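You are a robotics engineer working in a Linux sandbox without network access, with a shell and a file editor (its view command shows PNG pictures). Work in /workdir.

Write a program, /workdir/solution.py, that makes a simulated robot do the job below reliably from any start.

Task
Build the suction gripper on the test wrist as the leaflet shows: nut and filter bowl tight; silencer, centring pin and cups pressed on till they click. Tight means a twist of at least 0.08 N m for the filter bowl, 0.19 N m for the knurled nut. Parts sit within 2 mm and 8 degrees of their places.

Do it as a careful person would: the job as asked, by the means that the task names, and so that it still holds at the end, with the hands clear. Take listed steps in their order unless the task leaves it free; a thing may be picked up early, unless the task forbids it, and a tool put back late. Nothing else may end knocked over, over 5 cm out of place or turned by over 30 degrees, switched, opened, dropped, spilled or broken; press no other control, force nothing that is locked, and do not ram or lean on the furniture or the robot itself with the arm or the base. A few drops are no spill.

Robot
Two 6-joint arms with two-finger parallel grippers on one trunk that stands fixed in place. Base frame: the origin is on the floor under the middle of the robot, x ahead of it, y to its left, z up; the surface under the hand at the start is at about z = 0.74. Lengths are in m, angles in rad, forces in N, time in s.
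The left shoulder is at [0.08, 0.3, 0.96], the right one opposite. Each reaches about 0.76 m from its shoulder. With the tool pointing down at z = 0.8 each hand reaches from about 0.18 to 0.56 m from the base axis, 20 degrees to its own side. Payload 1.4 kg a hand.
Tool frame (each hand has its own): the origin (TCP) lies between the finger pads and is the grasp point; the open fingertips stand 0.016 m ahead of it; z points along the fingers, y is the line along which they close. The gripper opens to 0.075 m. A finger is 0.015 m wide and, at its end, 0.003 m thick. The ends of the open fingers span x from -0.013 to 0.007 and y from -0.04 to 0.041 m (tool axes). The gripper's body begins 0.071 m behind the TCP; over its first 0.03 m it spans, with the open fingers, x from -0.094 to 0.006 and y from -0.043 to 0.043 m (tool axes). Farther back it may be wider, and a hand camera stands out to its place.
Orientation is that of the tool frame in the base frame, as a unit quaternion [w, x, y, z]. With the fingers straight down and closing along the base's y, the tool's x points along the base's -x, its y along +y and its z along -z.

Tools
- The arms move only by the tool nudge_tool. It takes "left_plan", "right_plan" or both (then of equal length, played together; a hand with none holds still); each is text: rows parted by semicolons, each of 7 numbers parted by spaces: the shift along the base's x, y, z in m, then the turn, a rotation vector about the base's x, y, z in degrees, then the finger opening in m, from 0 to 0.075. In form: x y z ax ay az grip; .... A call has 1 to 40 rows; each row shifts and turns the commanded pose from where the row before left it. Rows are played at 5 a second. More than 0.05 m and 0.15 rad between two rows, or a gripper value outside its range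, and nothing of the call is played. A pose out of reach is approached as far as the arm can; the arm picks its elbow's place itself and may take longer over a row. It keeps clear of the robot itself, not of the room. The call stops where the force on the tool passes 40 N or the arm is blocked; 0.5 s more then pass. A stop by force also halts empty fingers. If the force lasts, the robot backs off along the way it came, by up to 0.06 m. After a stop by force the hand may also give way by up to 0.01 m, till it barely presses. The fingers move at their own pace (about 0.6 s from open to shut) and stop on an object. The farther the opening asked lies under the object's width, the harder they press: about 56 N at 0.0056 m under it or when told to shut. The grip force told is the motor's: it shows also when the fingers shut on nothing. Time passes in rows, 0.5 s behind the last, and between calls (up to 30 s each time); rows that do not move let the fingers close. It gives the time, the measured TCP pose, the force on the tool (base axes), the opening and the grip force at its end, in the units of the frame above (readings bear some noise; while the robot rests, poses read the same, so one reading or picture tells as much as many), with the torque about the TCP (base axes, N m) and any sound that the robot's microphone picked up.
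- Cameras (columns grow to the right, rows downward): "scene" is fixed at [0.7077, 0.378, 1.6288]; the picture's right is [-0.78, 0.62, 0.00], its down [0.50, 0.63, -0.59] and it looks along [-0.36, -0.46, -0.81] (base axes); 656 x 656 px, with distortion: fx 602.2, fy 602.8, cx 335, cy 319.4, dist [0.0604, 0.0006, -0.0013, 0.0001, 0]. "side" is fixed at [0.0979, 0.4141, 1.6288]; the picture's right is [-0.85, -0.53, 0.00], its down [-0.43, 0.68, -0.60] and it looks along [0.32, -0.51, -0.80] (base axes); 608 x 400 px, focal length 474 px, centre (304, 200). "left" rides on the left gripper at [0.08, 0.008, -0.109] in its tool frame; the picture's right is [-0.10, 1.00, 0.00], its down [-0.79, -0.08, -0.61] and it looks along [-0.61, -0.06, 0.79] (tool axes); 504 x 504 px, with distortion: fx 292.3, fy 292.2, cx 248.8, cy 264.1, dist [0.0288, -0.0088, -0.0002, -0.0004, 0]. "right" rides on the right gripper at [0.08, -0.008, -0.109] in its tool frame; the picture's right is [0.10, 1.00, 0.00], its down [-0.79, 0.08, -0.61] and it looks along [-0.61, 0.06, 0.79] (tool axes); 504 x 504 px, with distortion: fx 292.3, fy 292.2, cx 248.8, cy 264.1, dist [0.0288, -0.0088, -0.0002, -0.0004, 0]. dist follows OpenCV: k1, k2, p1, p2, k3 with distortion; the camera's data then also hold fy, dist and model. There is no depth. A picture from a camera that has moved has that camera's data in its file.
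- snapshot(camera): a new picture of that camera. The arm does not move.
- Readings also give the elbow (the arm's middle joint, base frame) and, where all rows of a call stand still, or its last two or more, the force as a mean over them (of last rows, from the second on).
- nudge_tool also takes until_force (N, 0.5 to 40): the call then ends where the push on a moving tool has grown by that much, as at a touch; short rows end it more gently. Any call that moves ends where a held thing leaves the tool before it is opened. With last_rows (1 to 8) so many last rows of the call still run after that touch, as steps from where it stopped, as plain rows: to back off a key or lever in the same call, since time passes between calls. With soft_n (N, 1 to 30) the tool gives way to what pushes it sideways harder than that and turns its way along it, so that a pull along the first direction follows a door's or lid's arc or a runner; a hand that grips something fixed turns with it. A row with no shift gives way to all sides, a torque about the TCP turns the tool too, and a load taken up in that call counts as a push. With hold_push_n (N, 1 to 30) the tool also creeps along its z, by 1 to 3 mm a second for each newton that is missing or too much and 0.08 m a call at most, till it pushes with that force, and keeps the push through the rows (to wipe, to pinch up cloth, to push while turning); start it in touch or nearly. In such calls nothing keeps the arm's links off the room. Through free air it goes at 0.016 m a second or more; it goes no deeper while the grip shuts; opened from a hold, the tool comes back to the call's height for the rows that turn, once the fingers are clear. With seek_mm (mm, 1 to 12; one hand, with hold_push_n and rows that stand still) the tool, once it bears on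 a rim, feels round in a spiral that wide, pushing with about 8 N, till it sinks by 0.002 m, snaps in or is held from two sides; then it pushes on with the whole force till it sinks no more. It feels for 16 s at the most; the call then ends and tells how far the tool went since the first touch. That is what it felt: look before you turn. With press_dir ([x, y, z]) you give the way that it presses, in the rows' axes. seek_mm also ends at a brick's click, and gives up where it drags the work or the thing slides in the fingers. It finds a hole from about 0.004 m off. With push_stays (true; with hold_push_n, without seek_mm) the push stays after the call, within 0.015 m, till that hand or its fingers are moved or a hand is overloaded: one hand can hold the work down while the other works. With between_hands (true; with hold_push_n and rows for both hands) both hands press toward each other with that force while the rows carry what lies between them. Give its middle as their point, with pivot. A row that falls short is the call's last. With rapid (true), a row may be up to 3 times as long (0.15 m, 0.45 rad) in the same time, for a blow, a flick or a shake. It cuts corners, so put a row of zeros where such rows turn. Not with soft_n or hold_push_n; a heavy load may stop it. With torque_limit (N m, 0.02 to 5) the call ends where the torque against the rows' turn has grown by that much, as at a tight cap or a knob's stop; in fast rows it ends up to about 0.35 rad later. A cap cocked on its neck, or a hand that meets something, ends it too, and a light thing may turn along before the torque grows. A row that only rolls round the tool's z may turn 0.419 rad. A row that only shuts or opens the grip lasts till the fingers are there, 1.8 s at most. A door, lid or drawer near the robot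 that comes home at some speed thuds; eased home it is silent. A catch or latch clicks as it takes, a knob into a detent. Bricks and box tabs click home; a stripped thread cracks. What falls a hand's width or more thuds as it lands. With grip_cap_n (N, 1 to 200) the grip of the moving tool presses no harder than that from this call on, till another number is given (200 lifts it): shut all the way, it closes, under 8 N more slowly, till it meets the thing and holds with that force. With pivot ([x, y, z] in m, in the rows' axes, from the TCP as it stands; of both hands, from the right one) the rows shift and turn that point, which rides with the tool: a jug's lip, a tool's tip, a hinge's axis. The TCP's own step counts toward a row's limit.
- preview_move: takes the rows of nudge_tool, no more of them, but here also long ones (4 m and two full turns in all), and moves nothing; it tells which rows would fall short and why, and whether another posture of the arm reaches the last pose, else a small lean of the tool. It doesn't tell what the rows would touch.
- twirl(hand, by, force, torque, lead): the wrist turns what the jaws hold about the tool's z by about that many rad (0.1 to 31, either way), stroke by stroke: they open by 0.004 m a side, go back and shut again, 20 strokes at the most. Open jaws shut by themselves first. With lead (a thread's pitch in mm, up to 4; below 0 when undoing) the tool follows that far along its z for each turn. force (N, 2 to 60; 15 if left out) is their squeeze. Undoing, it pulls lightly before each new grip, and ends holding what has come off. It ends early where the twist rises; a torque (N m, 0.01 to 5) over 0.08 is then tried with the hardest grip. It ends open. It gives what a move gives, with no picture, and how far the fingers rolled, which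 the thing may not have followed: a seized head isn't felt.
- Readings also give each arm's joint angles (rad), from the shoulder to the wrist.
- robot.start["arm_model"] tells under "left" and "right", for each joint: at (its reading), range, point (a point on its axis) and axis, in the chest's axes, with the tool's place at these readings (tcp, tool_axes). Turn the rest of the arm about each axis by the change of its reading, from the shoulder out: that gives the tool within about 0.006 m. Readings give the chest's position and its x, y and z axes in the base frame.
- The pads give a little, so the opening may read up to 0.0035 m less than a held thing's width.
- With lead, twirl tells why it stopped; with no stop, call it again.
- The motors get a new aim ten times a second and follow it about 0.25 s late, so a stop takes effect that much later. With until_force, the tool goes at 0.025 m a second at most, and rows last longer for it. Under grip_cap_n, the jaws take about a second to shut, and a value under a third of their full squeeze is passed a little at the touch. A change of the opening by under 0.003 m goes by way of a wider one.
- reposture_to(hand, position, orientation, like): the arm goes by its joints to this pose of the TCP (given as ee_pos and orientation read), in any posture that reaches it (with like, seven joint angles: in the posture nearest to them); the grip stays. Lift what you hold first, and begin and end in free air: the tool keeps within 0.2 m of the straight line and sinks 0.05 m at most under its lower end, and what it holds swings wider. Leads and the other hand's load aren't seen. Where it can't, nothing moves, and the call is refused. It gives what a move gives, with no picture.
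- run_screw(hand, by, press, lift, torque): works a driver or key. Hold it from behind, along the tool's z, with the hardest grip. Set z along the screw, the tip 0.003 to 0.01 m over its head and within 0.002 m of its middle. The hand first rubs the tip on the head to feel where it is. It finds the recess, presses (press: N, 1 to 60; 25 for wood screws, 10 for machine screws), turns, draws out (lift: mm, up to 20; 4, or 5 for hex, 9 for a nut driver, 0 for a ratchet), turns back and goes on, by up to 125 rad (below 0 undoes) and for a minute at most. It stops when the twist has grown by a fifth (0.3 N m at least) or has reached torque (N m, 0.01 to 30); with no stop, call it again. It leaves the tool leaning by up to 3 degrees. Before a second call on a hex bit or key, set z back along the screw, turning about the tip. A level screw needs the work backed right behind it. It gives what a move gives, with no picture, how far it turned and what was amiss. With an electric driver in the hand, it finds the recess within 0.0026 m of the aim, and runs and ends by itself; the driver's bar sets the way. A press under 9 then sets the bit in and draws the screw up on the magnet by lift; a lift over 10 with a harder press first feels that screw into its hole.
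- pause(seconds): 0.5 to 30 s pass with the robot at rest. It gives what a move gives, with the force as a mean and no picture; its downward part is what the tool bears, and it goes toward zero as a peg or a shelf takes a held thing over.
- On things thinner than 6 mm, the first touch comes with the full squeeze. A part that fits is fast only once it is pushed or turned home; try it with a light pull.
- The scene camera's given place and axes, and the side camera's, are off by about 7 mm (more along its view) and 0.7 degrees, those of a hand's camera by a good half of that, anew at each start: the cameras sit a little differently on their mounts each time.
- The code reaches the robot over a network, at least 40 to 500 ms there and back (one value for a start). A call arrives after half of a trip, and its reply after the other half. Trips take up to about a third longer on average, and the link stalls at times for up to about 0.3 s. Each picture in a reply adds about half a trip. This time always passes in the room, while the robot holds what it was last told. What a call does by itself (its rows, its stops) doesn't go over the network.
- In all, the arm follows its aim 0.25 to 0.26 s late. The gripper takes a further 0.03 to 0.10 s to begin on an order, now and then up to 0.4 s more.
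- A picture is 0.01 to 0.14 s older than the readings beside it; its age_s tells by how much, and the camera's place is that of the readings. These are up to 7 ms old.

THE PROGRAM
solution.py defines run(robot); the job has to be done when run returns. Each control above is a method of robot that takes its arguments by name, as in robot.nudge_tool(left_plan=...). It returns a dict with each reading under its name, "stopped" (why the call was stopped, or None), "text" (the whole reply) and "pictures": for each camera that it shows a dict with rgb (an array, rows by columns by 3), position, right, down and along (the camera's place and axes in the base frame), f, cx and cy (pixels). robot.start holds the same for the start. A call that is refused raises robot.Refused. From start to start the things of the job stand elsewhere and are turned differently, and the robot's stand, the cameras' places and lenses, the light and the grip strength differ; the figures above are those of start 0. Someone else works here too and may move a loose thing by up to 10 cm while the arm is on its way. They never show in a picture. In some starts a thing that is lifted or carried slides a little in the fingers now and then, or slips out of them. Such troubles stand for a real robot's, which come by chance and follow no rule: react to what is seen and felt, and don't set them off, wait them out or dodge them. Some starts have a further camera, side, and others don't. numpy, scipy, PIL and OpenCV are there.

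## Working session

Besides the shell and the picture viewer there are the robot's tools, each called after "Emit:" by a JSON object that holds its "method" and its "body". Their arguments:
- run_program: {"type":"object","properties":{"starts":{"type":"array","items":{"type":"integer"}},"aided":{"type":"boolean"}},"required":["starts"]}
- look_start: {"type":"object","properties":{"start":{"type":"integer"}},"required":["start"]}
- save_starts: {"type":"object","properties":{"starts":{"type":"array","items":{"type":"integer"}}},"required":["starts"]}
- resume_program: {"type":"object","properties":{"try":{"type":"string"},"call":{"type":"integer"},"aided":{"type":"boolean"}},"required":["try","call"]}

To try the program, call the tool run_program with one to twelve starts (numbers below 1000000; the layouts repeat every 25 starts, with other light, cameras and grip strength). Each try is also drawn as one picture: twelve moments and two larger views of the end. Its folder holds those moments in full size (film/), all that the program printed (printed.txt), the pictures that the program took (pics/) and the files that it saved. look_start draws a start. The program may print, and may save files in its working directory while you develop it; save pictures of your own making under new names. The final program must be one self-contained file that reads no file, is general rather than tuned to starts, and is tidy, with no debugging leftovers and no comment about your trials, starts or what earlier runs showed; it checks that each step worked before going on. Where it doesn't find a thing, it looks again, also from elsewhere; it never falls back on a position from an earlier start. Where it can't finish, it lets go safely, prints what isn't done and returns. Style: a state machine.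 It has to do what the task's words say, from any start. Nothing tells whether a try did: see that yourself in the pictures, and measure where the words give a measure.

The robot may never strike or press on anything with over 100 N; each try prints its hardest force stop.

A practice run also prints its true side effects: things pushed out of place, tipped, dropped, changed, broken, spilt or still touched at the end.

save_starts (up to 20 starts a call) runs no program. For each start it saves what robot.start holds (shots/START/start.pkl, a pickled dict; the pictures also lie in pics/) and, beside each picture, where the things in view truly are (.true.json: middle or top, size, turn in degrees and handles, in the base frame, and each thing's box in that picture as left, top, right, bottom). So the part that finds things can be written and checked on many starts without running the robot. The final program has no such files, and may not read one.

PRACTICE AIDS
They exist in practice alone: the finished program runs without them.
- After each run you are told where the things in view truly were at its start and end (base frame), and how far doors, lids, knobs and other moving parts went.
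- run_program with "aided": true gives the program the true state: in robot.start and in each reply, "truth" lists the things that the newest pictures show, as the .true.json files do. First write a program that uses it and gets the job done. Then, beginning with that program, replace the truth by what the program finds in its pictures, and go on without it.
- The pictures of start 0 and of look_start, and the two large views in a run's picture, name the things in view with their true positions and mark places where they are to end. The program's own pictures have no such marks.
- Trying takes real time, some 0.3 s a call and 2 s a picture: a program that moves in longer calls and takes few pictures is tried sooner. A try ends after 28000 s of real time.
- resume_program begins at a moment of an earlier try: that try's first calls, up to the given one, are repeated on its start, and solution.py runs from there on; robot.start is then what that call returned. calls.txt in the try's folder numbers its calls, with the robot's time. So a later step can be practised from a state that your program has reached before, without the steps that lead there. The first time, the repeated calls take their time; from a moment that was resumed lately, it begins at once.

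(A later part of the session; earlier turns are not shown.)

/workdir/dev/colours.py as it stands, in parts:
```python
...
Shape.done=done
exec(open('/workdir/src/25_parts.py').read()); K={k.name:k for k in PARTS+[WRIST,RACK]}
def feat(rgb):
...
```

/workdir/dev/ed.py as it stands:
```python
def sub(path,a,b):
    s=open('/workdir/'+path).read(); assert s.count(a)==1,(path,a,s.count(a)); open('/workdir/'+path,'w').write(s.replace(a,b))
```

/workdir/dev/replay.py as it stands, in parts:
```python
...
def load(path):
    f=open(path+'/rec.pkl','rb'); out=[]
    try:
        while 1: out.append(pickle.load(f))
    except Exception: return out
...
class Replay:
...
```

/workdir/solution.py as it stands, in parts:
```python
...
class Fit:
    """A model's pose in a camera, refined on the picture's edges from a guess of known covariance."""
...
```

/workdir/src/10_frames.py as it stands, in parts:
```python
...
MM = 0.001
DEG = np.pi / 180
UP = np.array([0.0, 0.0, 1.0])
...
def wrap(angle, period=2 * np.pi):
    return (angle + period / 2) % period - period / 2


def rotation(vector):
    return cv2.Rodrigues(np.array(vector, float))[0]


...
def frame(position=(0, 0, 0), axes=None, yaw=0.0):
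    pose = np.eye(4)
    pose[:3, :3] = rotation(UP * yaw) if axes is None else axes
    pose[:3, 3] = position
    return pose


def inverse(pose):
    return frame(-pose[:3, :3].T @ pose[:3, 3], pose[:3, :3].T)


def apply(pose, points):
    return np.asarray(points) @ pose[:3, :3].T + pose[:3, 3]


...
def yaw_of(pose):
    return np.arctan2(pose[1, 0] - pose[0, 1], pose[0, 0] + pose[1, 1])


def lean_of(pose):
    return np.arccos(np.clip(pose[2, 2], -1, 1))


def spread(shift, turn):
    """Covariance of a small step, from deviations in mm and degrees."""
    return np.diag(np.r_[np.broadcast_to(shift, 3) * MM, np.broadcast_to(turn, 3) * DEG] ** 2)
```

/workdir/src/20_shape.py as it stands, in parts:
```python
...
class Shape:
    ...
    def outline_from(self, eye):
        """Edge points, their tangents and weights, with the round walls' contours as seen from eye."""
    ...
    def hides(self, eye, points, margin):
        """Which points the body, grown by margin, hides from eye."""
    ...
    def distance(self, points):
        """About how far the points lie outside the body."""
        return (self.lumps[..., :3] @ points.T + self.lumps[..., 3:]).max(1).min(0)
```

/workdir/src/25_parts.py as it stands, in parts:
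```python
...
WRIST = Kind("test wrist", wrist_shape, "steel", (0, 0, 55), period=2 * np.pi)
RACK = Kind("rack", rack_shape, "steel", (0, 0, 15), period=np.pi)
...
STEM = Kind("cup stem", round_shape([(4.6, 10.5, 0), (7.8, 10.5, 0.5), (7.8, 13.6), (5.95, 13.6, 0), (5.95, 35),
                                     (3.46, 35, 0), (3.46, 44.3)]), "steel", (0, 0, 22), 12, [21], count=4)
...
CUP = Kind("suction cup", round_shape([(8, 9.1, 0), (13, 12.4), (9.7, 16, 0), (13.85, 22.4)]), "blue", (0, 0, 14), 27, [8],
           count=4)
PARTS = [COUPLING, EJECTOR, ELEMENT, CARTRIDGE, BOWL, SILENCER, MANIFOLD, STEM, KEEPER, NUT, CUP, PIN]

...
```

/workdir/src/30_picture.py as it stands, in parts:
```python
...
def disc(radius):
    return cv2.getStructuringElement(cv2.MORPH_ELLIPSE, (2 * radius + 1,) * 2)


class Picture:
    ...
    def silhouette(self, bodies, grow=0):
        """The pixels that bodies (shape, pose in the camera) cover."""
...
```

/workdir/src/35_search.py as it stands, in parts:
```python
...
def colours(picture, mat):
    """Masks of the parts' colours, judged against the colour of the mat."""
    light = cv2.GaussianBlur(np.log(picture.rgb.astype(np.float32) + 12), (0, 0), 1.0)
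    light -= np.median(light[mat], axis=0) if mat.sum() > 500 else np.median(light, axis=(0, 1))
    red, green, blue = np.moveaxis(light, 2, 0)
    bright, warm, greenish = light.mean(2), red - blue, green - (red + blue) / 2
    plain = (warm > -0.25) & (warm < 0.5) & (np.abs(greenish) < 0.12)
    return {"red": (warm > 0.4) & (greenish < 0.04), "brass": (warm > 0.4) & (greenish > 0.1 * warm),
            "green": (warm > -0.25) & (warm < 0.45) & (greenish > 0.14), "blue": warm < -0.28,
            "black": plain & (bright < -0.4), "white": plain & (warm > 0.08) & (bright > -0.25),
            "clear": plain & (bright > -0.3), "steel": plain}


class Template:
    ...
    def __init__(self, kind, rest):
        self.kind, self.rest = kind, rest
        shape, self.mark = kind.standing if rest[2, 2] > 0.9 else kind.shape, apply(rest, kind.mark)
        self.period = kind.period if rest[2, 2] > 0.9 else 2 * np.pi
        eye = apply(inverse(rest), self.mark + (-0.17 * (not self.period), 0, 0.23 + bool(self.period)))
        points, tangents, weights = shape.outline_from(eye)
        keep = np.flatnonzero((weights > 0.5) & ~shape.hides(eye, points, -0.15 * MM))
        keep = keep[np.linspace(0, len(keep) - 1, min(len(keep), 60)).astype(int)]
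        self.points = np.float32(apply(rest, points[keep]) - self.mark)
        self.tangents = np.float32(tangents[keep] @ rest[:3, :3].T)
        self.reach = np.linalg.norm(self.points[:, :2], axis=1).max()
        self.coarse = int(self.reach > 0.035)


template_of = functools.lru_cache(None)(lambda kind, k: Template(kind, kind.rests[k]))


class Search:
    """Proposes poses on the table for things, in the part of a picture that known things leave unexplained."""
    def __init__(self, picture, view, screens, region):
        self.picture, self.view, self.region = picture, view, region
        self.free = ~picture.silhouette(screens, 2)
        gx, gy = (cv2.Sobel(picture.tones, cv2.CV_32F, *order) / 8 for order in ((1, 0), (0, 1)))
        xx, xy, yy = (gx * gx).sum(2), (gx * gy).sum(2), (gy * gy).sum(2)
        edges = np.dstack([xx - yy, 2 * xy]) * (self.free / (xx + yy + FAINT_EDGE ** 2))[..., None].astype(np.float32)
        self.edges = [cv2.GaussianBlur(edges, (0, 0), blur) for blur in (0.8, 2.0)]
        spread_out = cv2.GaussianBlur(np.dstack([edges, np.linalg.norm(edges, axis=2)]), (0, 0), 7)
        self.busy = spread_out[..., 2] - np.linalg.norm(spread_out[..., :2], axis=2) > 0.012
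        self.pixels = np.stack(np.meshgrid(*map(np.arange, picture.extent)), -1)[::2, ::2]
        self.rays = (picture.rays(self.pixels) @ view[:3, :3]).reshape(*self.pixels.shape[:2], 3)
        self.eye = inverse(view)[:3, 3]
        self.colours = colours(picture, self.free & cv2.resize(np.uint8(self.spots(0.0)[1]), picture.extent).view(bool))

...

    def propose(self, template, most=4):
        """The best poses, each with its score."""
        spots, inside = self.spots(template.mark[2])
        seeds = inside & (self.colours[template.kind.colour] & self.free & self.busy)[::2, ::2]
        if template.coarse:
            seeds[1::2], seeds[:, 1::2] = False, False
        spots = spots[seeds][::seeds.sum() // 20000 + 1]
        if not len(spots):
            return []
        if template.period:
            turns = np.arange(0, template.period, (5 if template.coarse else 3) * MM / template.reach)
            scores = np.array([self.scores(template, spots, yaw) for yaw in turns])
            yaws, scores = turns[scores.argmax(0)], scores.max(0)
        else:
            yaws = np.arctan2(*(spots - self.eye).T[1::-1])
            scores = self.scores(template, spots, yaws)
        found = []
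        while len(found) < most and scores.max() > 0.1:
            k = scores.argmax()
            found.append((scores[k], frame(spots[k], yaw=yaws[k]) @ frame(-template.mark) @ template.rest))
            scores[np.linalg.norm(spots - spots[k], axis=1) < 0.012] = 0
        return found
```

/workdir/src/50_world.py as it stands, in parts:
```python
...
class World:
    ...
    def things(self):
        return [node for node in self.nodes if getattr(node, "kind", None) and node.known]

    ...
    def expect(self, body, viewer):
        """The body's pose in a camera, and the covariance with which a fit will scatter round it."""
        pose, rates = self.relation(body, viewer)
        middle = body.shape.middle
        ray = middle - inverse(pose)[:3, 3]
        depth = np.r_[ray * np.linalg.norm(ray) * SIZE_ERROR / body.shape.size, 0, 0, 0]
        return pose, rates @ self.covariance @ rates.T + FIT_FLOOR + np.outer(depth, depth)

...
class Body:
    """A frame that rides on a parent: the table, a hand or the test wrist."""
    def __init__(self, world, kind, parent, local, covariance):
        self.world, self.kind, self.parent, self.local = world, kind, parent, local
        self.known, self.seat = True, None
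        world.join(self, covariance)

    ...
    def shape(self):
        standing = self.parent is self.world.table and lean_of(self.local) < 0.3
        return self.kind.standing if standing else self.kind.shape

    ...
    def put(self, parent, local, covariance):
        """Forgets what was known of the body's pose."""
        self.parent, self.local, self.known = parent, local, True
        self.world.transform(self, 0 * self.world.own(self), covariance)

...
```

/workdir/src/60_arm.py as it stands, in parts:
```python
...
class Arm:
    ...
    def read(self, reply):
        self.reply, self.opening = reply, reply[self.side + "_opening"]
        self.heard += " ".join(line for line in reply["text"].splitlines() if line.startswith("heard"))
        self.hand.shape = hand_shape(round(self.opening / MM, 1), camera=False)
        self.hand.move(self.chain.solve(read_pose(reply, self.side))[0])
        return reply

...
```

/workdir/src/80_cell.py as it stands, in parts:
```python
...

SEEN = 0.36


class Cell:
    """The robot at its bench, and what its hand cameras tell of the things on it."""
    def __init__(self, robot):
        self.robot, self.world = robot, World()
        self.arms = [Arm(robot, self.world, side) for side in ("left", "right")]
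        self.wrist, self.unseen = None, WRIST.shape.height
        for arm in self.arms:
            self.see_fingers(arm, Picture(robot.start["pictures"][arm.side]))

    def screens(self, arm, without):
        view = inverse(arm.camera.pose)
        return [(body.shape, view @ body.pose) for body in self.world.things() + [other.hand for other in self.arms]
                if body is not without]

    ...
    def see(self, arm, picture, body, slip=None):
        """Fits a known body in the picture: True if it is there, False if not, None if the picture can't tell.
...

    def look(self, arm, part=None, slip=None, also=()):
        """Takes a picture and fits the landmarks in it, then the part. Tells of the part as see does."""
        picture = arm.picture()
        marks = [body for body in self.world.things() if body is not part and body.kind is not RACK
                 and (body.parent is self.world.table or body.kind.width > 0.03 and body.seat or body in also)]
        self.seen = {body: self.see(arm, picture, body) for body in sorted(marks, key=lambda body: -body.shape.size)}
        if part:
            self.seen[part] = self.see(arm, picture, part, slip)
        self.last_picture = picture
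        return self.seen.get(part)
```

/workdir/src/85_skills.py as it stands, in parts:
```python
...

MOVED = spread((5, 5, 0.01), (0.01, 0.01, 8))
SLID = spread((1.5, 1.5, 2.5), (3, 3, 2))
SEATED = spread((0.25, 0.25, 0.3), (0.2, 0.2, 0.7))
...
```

View /workdir/v/a.png

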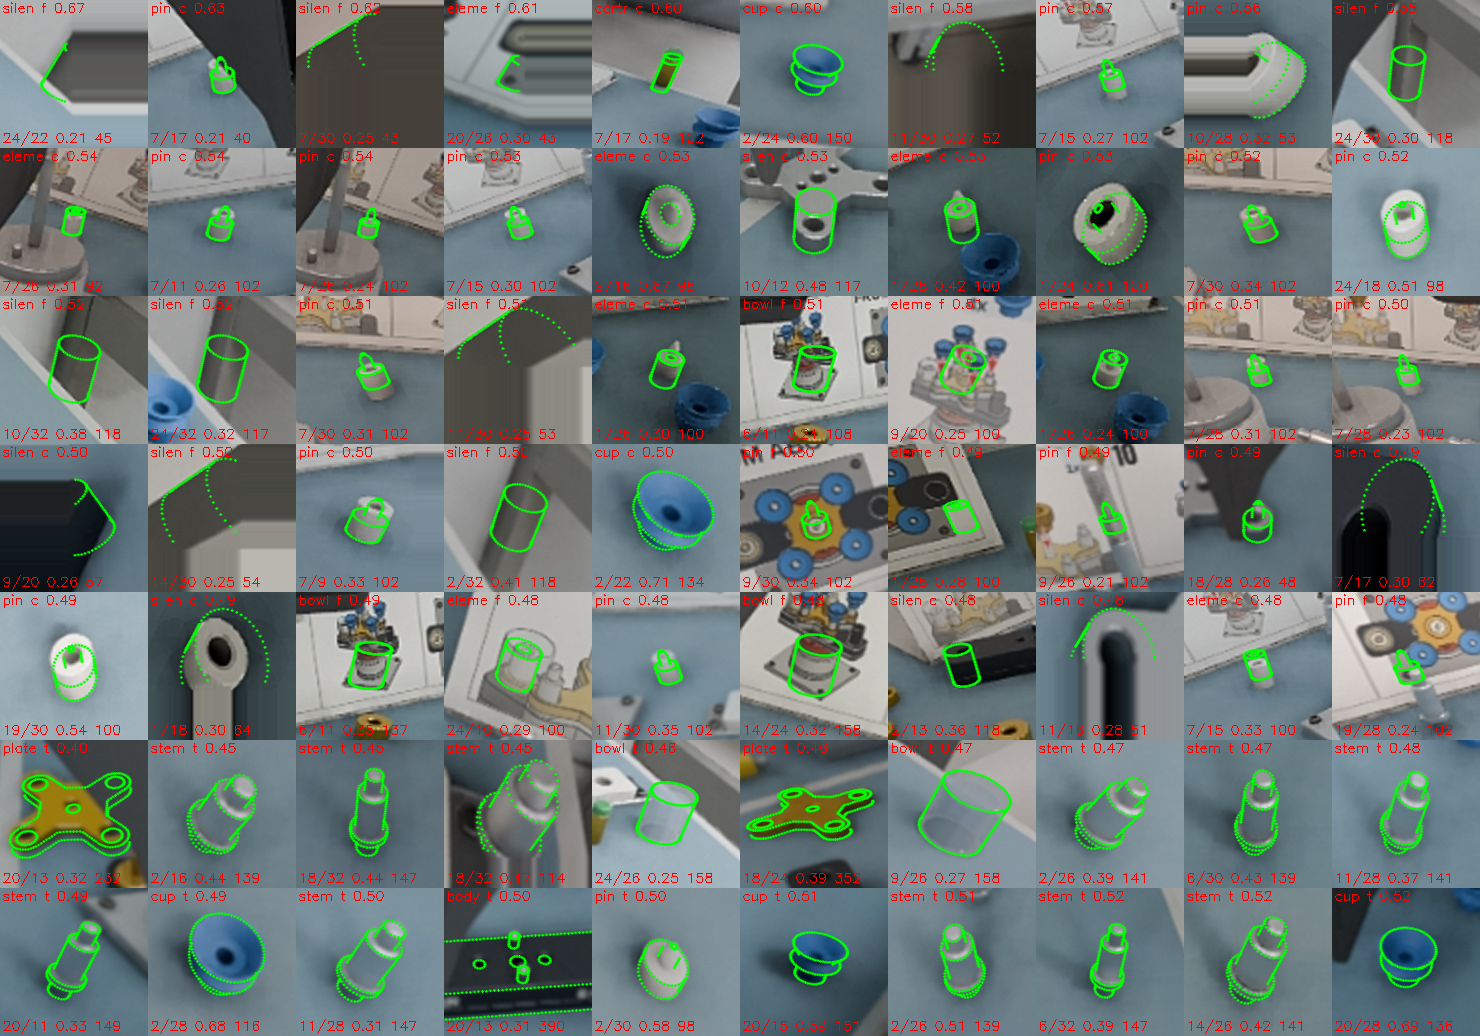

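```bash
cd /workdir && python - <<'E'
import sys; sys.path.insert(0,'dev')
from ed import sub
f='src/35_search.py'
sub(f,'''"clear": plain & (bright > -0.3), "steel": plain}''','''"clear": plain & (bright > -0.3), "steel": plain, "mat": plain & (warm < 0.07) & (bright > -0.6)}''')
sub(f,'''        self.coarse = int(self.reach > 0.035)
''','''        self.coarse = int(self.reach > 0.035)
        self.turns = np.arange(0, self.period, (5 if self.coarse else 3) * MM / self.reach)
        if kind in FIXTURES:
            self.turns = FACING + np.arange(-8, 9, 4) * DEG
''')
sub(f,'''            turns = np.arange(0, template.period, (5 if template.coarse else 3) * MM / template.reach)
            scores = np.array([self.scores(template, spots, yaw) for yaw in turns])
            yaws, scores = turns[scores.argmax(0)], scores.max(0)
''','''            scores = np.array([self.scores(template, spots, yaw) for yaw in template.turns])
            yaws, scores = template.turns[scores.argmax(0)], scores.max(0)
''')
sub(f,'''    def propose(self, template, most=4):
        """The best poses, each with its score."""
        spots, inside = self.spots(template.mark[2])
        seeds = inside & (self.colours[template.kind.colour] & self.free & self.busy)[::2, ::2]
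''','''    def on_mat(self, cover):
        """How much of what lies round a patch of the picture is mat."""
        ring = (cv2.dilate(np.uint8(cover), disc(10)) > cv2.dilate(np.uint8(cover), disc(3))) & self.free
        return (self.colours["mat"] & ring).sum() / max(ring.sum(), 1)

    def propose(self, template):
        """The likeliest poses."""
        spots, inside = self.spots(template.mark[2])
        seeds = inside & (self.colours[template.kind.colour] & self.free & (self.busy | bool(template.coarse)))[::2, ::2]
''')
sub(f,'''        while len(found) < most and scores.max() > 0.1:
            k = scores.argmax()
            found.append((scores[k], frame(spots[k], yaw=yaws[k]) @ frame(-template.mark) @ template.rest))
            scores[np.linalg.norm(spots - spots[k], axis=1) < 0.012] = 0
''','''        while len(found) < template.kind.count + 2 and scores.max() > 0.21 - 0.06 * template.coarse:
            k = scores.argmax()
            found.append(frame(spots[k], yaw=yaws[k]) @ frame(-template.mark) @ template.rest)
            scores[np.linalg.norm(spots - spots[k], axis=1) < 0.012] = 0
''')
sub(f,'''        self.free = ~picture.silhouette(screens, 2)
''','''        self.free = ~picture.silhouette(screens, 2)
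        bare = self.free | picture.silhouette([body for body in screens if body[0] in (WRIST.standing, RACK.standing)], 2)
''')
sub(f,'''(self.free / (xx + yy''','''(bare / (xx + yy''')
sub('src/25_parts.py','''PARTS = [''','''FIXTURES, FACING = [WRIST, RACK], -np.pi / 2
PARTS = [''')
s=open('src/80_cell.py').read()
s=s[:s.index('    def look(self')]+'''    def look(self, arm, part=None, slip=None, also=(), search=()):
        """Takes a picture, fits the landmarks in it, then the part, and searches the rest of it for some kinds.

        Tells of the part as see does.
        """
        picture = arm.picture()
        marks = [body for body in self.world.things() if body is not part and (body.kind is not RACK or body.hits < 3)
                 and (body.parent is self.world.table or body.kind.width > 0.03 and body.seat or body in also)]
        marks.sort(key=lambda body: (body.hits == 0, -body.shape.size))
        self.seen = {body: self.see(arm, picture, body) for body in marks}
        for body, there in self.seen.items():
            if body.parent is self.world.table and there is not None:
                body.hits = min(body.hits + 1, 3) if there else body.hits - (4 if body.fit.support < GONE else 1)
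                body.known = body.hits >= 0 or body is self.wrist
        if part:
            self.seen[part] = self.see(arm, picture, part, slip)
        if search:
            self.discover(arm, picture, search)
        self.last_picture = picture
        return self.seen.get(part)

    def region(self):
        """The corners of the stretch of table on which things may be."""
        if not self.wrist:
            return np.array([(0.25, -0.7), (0.7, 0.7)])
        return self.wrist.pose[:2, 3] + np.array([(-0.32, -0.36), (0.24, 0.44)])

    def discover(self, arm, picture, kinds):
        """Adds the things that the picture shows and that weren't known, the large ones first."""
        table = self.world.table
        search = Search(picture, inverse(arm.camera.pose) @ table.pose, self.screens(arm, None), self.region())
        for large in (True, False):
            finds = [self.weigh(arm, search, kind, pose) for kind in kinds if (kind.shape.radius > 0.02) == large
                     for rest in range(len(kind.rests) if kind in self.toppled else 1)
                     for pose in search.propose(template_of(kind, rest))]
            for merit, kind, pose, cover in sorted(finds, key=lambda found: -found[0]):
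                if merit > FOUND and (cover & search.free).sum() > 0.5 * cover.sum():
                    body = self.place(kind, pose)
                    body.known = bool(self.see(arm, picture, body))
                    search.free &= ~(cover & body.known)

    def place(self, kind, pose):
        """A body of that kind at about that pose on the table, where it may rest on a fixture's foot."""
        spares = [node for node in self.world.nodes if isinstance(node, Body) and not node.known]
        body = spares[0] if spares else Body(self.world, kind, self.world.table, pose, MOVED)
        beside = kind not in FIXTURES and any(
            other.shape.distance(apply(inverse(other.local) @ pose, kind.shape.corners)).min() < 0.004
            for other in self.world.things() if other.kind in FIXTURES)
        lying = lean_of(pose) > 0.3
        tilt = 10 if lying and beside else 4 if lying else 0.15
        errors = spread((30, 30, 3 if beside else 1 if lying else 0.2), (tilt, tilt, 12))
        back = np.kron(np.eye(2), pose[:3, :3].T)
        body.kind, body.hits = kind, 0
        body.put(self.world.table, pose, back @ errors @ back.T)
        return body

    def weigh(self, arm, search, kind, pose):
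        """How well a thing near the pose explains the picture, and the pose and pixels with which it does."""
        picture, view = search.picture, search.view
        body = self.place(kind, pose)
        body.known, model = False, [(body.shape, np.eye(4))]
        fit = Fit(picture, model, *self.world.expect(body, arm.camera), self.screens(arm, body), widths=(3, 2, 1.3, 0.9))
        eye = inverse(fit.pose)[:3, 3]
        points, _, weights = body.shape.outline_from(eye)
        whole = weights[~body.shape.hides(eye, points, -0.15 * MM)].sum()
        cover = picture.silhouette([(body.shape, fit.pose)])
        merit = fit.support * min(1, fit.count / whole + 0.15) - 0.04 * (lean_of(pose) > 0.3)
        self.trials.append((kind.name, lean_of(pose), merit, fit.support, search.on_mat(cover), inverse(view) @ fit.pose))
        found = inverse(view) @ fit.pose
        turn = yaw_of(found @ inverse(pose))
        pose = frame(np.r_[found[:2, 3], pose[2, 3]], rotation(UP * turn) @ pose[:3, :3])
        return merit * (search.on_mat(cover) > 0.2), kind, pose, cover
'''
s=s.replace('SEEN = 0.36\n','GONE, SEEN, FOUND = 0.22, 0.36, 0.41\nMOVED = spread((5, 5, 0.01), (0.01, 0.01, 8))\n').replace('''WRIST.shape.height
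''','''WRIST.shape.height
        self.toppled, self.trials = {STEM}, []
''')
open('src/80_cell.py','w').write(s)
sub('src/85_skills.py','MOVED = spread((5, 5, 0.01), (0.01, 0.01, 8))\n','')
sub('src/50_world.py','self.known, self.seat = True, None','self.known, self.hits, self.seat = True, 0, None')
E
cat > dev/dbench.py <<'E'
exec(open('/workdir/core.py').read()); exec(open('/workdir/dev/aid.py').read()); exec(open('/workdir/dev/replay.py').read())
import os
V=os.environ.get('V')
for run in sys.argv[1:]:
    R=Replay(run); T=pickle.load(open('v/survey_%s.pkl'%run.split('start')[-1],'rb'))['T']; b=Cell(R); t0=time.time(); ev=[]; tr=[]
    def tag(x):
        c=apply(x.pose,x.kind.shape.middle*(0,0,1)); t=min(T,key=lambda t:np.linalg.norm(t['centre']-c)); d=np.linalg.norm(t['centre']-c)
        if x.kind in FIXTURES: return '%s(%.3f %.3f %.0f)'%(x.kind.name[-5:],*x.pose[:2,3],yaw_of(x.pose)/DEG)
        dy=abs(wrap(yaw_of(x.pose)-t['yaw']*DEG,x.kind.period))/DEG if x.kind.period else abs(lean_of(x.pose)/DEG-t['tilt'])
        if t['name']==x.kind.name and d<.012 and dy<12: return 'ok%d'%(d*1000)
        return '%s%s@%s(%.2f %.2f|%d)'%(x.kind.name.split()[-1],'_'*int(lean_of(x.pose)>.3),t['name'].split()[-1] if d<.03 else '',*c[:2],dy)
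    for name,k,r in R.calls[1:]:
        R.n+=1
        if name=='nudge_tool':
            for a in b.arms: a.read(r)
            continue
        R.n-=1; arm=b.arms[k['camera']=='right']; before={x:tag(x) for x in b.world.things()}
        kinds=[k for k in ([RACK]+PARTS if b.wrist else [WRIST]) if sum(x.kind is k and x.hits>0 for x in b.world.things())<k.count]
        b.trials=[]; b.look(arm,search=kinds); tr+=[(R.n,)+t for t in b.trials]
        if not b.wrist: b.wrist=next((x for x in b.world.things() if x.kind is WRIST),None)
        ev+=['%d+%s%.2f'%(R.n,tag(x),x.fit.support) for x in b.world.things() if (x not in before or x.hits==0 and b.seen.get(x) is False) and not tag(x).startswith('ok') and (x.kind is not CUP or '@(' not in tag(x))]
        ev+=['%d-%s'%(R.n,t) for x,t in before.items() if b.seen.get(x) is False and (not x.known or x.hits==0)and t.startswith('ok')]
    th=b.world.things(); tags=[tag(x) for x in th]
    print(run[9:],'%ds'%(time.time()-t0),'counts',{k.name.split()[-1]:n for k in FIXTURES+PARTS if (n:=sum(x.kind is k for x in th))!=k.count},'unconf',sum(x.hits==0 for x in th),'maxerr',max(int(t[2:]) for t in tags if t[:2]=='ok'),[t for t in tags if t[:2]!='ok' and 'cup@(' not in t][2:],'EV',*ev,flush=True)
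    pickle.dump(tr,open('v/trials_%s.pkl'%run.split('start')[-1],'wb'))
E
export OMP_NUM_THREADS=1 OPENBLAS_NUM_THREADS=1; time (ls -d runs/020_start* | xargs -P2 -n6 python dev/dbench.py)
```

```text
start2 150s counts {'rack': 2} unconf 1 maxerr 1 ['rack(0.241 0.048 -90)', 'rack(0.208 0.207 -89)'] EV 3+wrist(0.494 -0.201 -90)0.51 9+rack(0.678 -0.077 -85)0.58 11+rack(0.509 -0.362 -90)0.66 11+element@plate(0.63 0.13|0)0.38 13+manifold@manifold(0.30 0.12|89)0.64 13+rack(0.241 0.048 -90)0.65 16+rack(0.209 0.208 -90)0.58 24+pin@(0.52 -0.31|0)0.39
start1 157s counts {} unconf 3 maxerr 2 ['rack(0.690 -0.184 -94)'] EV 3+wrist(0.497 -0.299 -88)0.69 6+manifold@manifold(0.38 0.00|89)0.74 10+rack(0.691 -0.182 -94)0.57 22+pin@stem(0.55 -0.38|94)0.40 26+stem_@(0.54 -0.64|95)0.37 28+bowl@(0.66 -0.48|0)0.40 28+stem_@(0.52 -0.43|1)0.40
start10 203s counts {'cartridge': 0, 'stem': 2} unconf 5 maxerr 4 ['rack(0.668 -0.295 -91)'] EV 3+wrist(0.495 -0.300 -89)0.67 6+coupling@coupling(0.42 -0.01|15)0.48 6+nut@(0.59 -0.21|0)0.46 6+pin@(0.51 0.01|0)0.39 7+element@(0.54 0.06|0)0.39 7+pin@(0.51 0.07|0)0.38 10+pin@(0.51 0.01|0)0.33 16+nut@(0.59 -0.22|0)0.32 18+rack(0.665 -0.295 -91)0.59 24+element@(0.51 -0.40|0)0.45 24-ok0 24-ok0 24-ok1 24-ok0 26-ok3 28-ok0 28-ok1 28-ok2 28-ok1 30-ok1 30-ok1
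start20 217s counts {'body': 0, 'manifold': 0, 'stem': 3, 'plate': 0} unconf 4 maxerr 9 ['element@element(0.30 0.12|0)', 'cup@cup(0.26 0.02|0)', 'cartridge@cartridge(0.33 -0.02|0)', 'stem@stem(0.40 0.12|0)', 'rack(0.604 0.089 -89)'] EV 3+wrist(0.487 -0.002 -89)0.49 6+rack(0.486 -0.212 -94)0.53 6+manifold@manifold(0.51 0.18|85)0.45 6+coupling@coupling(0.58 0.28|98)0.42 6+silencer@silencer(0.36 -0.19|0)0.76 6+cartridge@cartridge(0.33 -0.01|0)0.65 6+nut@nut(0.40 -0.12|0)0.57 7+rack(0.526 -0.222 -95)0.78 7+rack(0.610 0.085 -90)0.63 11-ok6 11-ok6 13+stem@stem(0.41 0.11|0)0.42 13+pin@(0.46 0.16|0)0.40 13-ok0 13-ok6 13-ok5 15+cartridge@cartridge(0.33 -0.01|0)0.31 15+cup@cup(0.25 -0.10|0)0.50 15+bowl@(0.35 -0.35|0)0.66 15-ok8 15-ok10 17+nut@nut(0.40 -0.12|0)0.24 17+bowl@(0.66 -0.36|0)0.66 19-ok2 24+coupling@(0.53 0.28|142)0.47 24+cartridge@cartridge(0.33 -0.03|0)0.66 24+stem@stem(0.40 0.11|0)0.55 24+pin@(0.49 0.15|0)0.52 24-ok9 24-ok3 24-ok4 26+element@element(0.30 0.12|0)0.69 26+cup@cup(0.26 0.02|0)0.58 26-ok2 26-ok6
start24 126s counts {'cup': 5} unconf 1 maxerr 2 ['coupling@coupling(0.48 -0.02|105)'] EV 3+wrist(0.493 -0.305 -91)0.61 6+rack(0.670 -0.183 -89)0.61 6+coupling@coupling(0.48 -0.02|104)0.55 6+silencer@(0.40 -0.26|0)0.48
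start11 145s counts {} unconf 0 maxerr 5 [] EV 3+wrist(0.494 -0.106 -91)0.52 6+rack(0.513 -0.316 -90)0.58 13+pin@(0.28 -0.10|0)0.40 26-ok2
Still running in the background as job /tmp/bash_jobs.1000/1acb6d8afa99 (pid 5362).
```

```bash
cd /workdir; cat /tmp/bash_jobs.1000/1acb6d8afa99/rc; tail -n +7 /tmp/bash_jobs.1000/1acb6d8afa99/stdout | cut -c1-900; cat /tmp/bash_jobs.1000/1acb6d8afa99/stderr; ps aux | grep dbench | head -3
```

```text
start6 161s counts {'rack': 2} unconf 2 maxerr 2 ['rack(0.651 -0.135 -93)'] EV 3+wrist(0.498 -0.108 -93)0.59 6+rack(0.510 -0.288 -90)0.61 7+rack(0.650 -0.137 -93)0.65 7+element@(0.72 0.08|0)0.46 11-ok0 13-ok1 15-ok1 15-ok1 17+stem_@(0.68 0.12|94)0.50
start14 154s counts {} unconf 0 maxerr 2 ['coupling@coupling(0.35 -0.05|53)'] EV 3+wrist(0.494 -0.053 -90)0.57 6+rack(0.513 -0.265 -90)0.60 7+rack(0.552 -0.265 -90)0.84 13+manifold@manifold(0.29 0.11|88)0.65 13-ok1 15+coupling@coupling(0.35 -0.05|54)0.56
start18 158s counts {'rack': 2, 'nut': 2} unconf 1 maxerr 3 ['manifold@manifold(0.39 -0.11|89)', 'rack(0.552 -0.168 -90)', 'coupling@coupling(0.27 -0.11|166)', 'nut@(0.47 0.52|0)'] EV 3+wrist(0.492 0.047 -90)0.54 6+rack(0.512 -0.166 -90)0.59 6+manifold@manifold(0.39 -0.11|89)0.45 6+element@(0.66 0.20|0)0.41 7+rack(0.552 -0.166 -90)0.79 9+element@(0.66 0.20|0)0.25 15+coupling@coupling(0.27 -0.11|166)0.49 15-ok2 24+nut@(0.47 0.52|0)0.42 24-ok3 26-ok2 28-ok3
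start7 175s counts {'manifold': 0, 'stem': 5} unconf 3 maxerr 3 ['coupling@coupling(0.38 -0.12|18)', 'stem_@(0.57 0.31|96)', 'stem_@(0.68 0.08|93)'] EV 3+wrist(0.500 -0.056 -93)0.62 6+rack(0.511 -0.241 -90)0.62 7+rack(0.550 -0.270 -90)0.83 13+manifold@manifold(0.30 0.23|89)0.69 13-ok1 13-ok1 13-ok1 15-ok5 17+coupling@coupling(0.38 -0.12|17)0.58 19+stem_@(0.68 0.09|90)0.44 24+stem_@(0.57 0.31|96)0.46 30+stem_@(0.68 0.08|93)0.39
agent     5368  0.0  0.0   3528  2352 ?        S    21:15   0:00 xargs -P2 -n6 python dev/dbench.py
```

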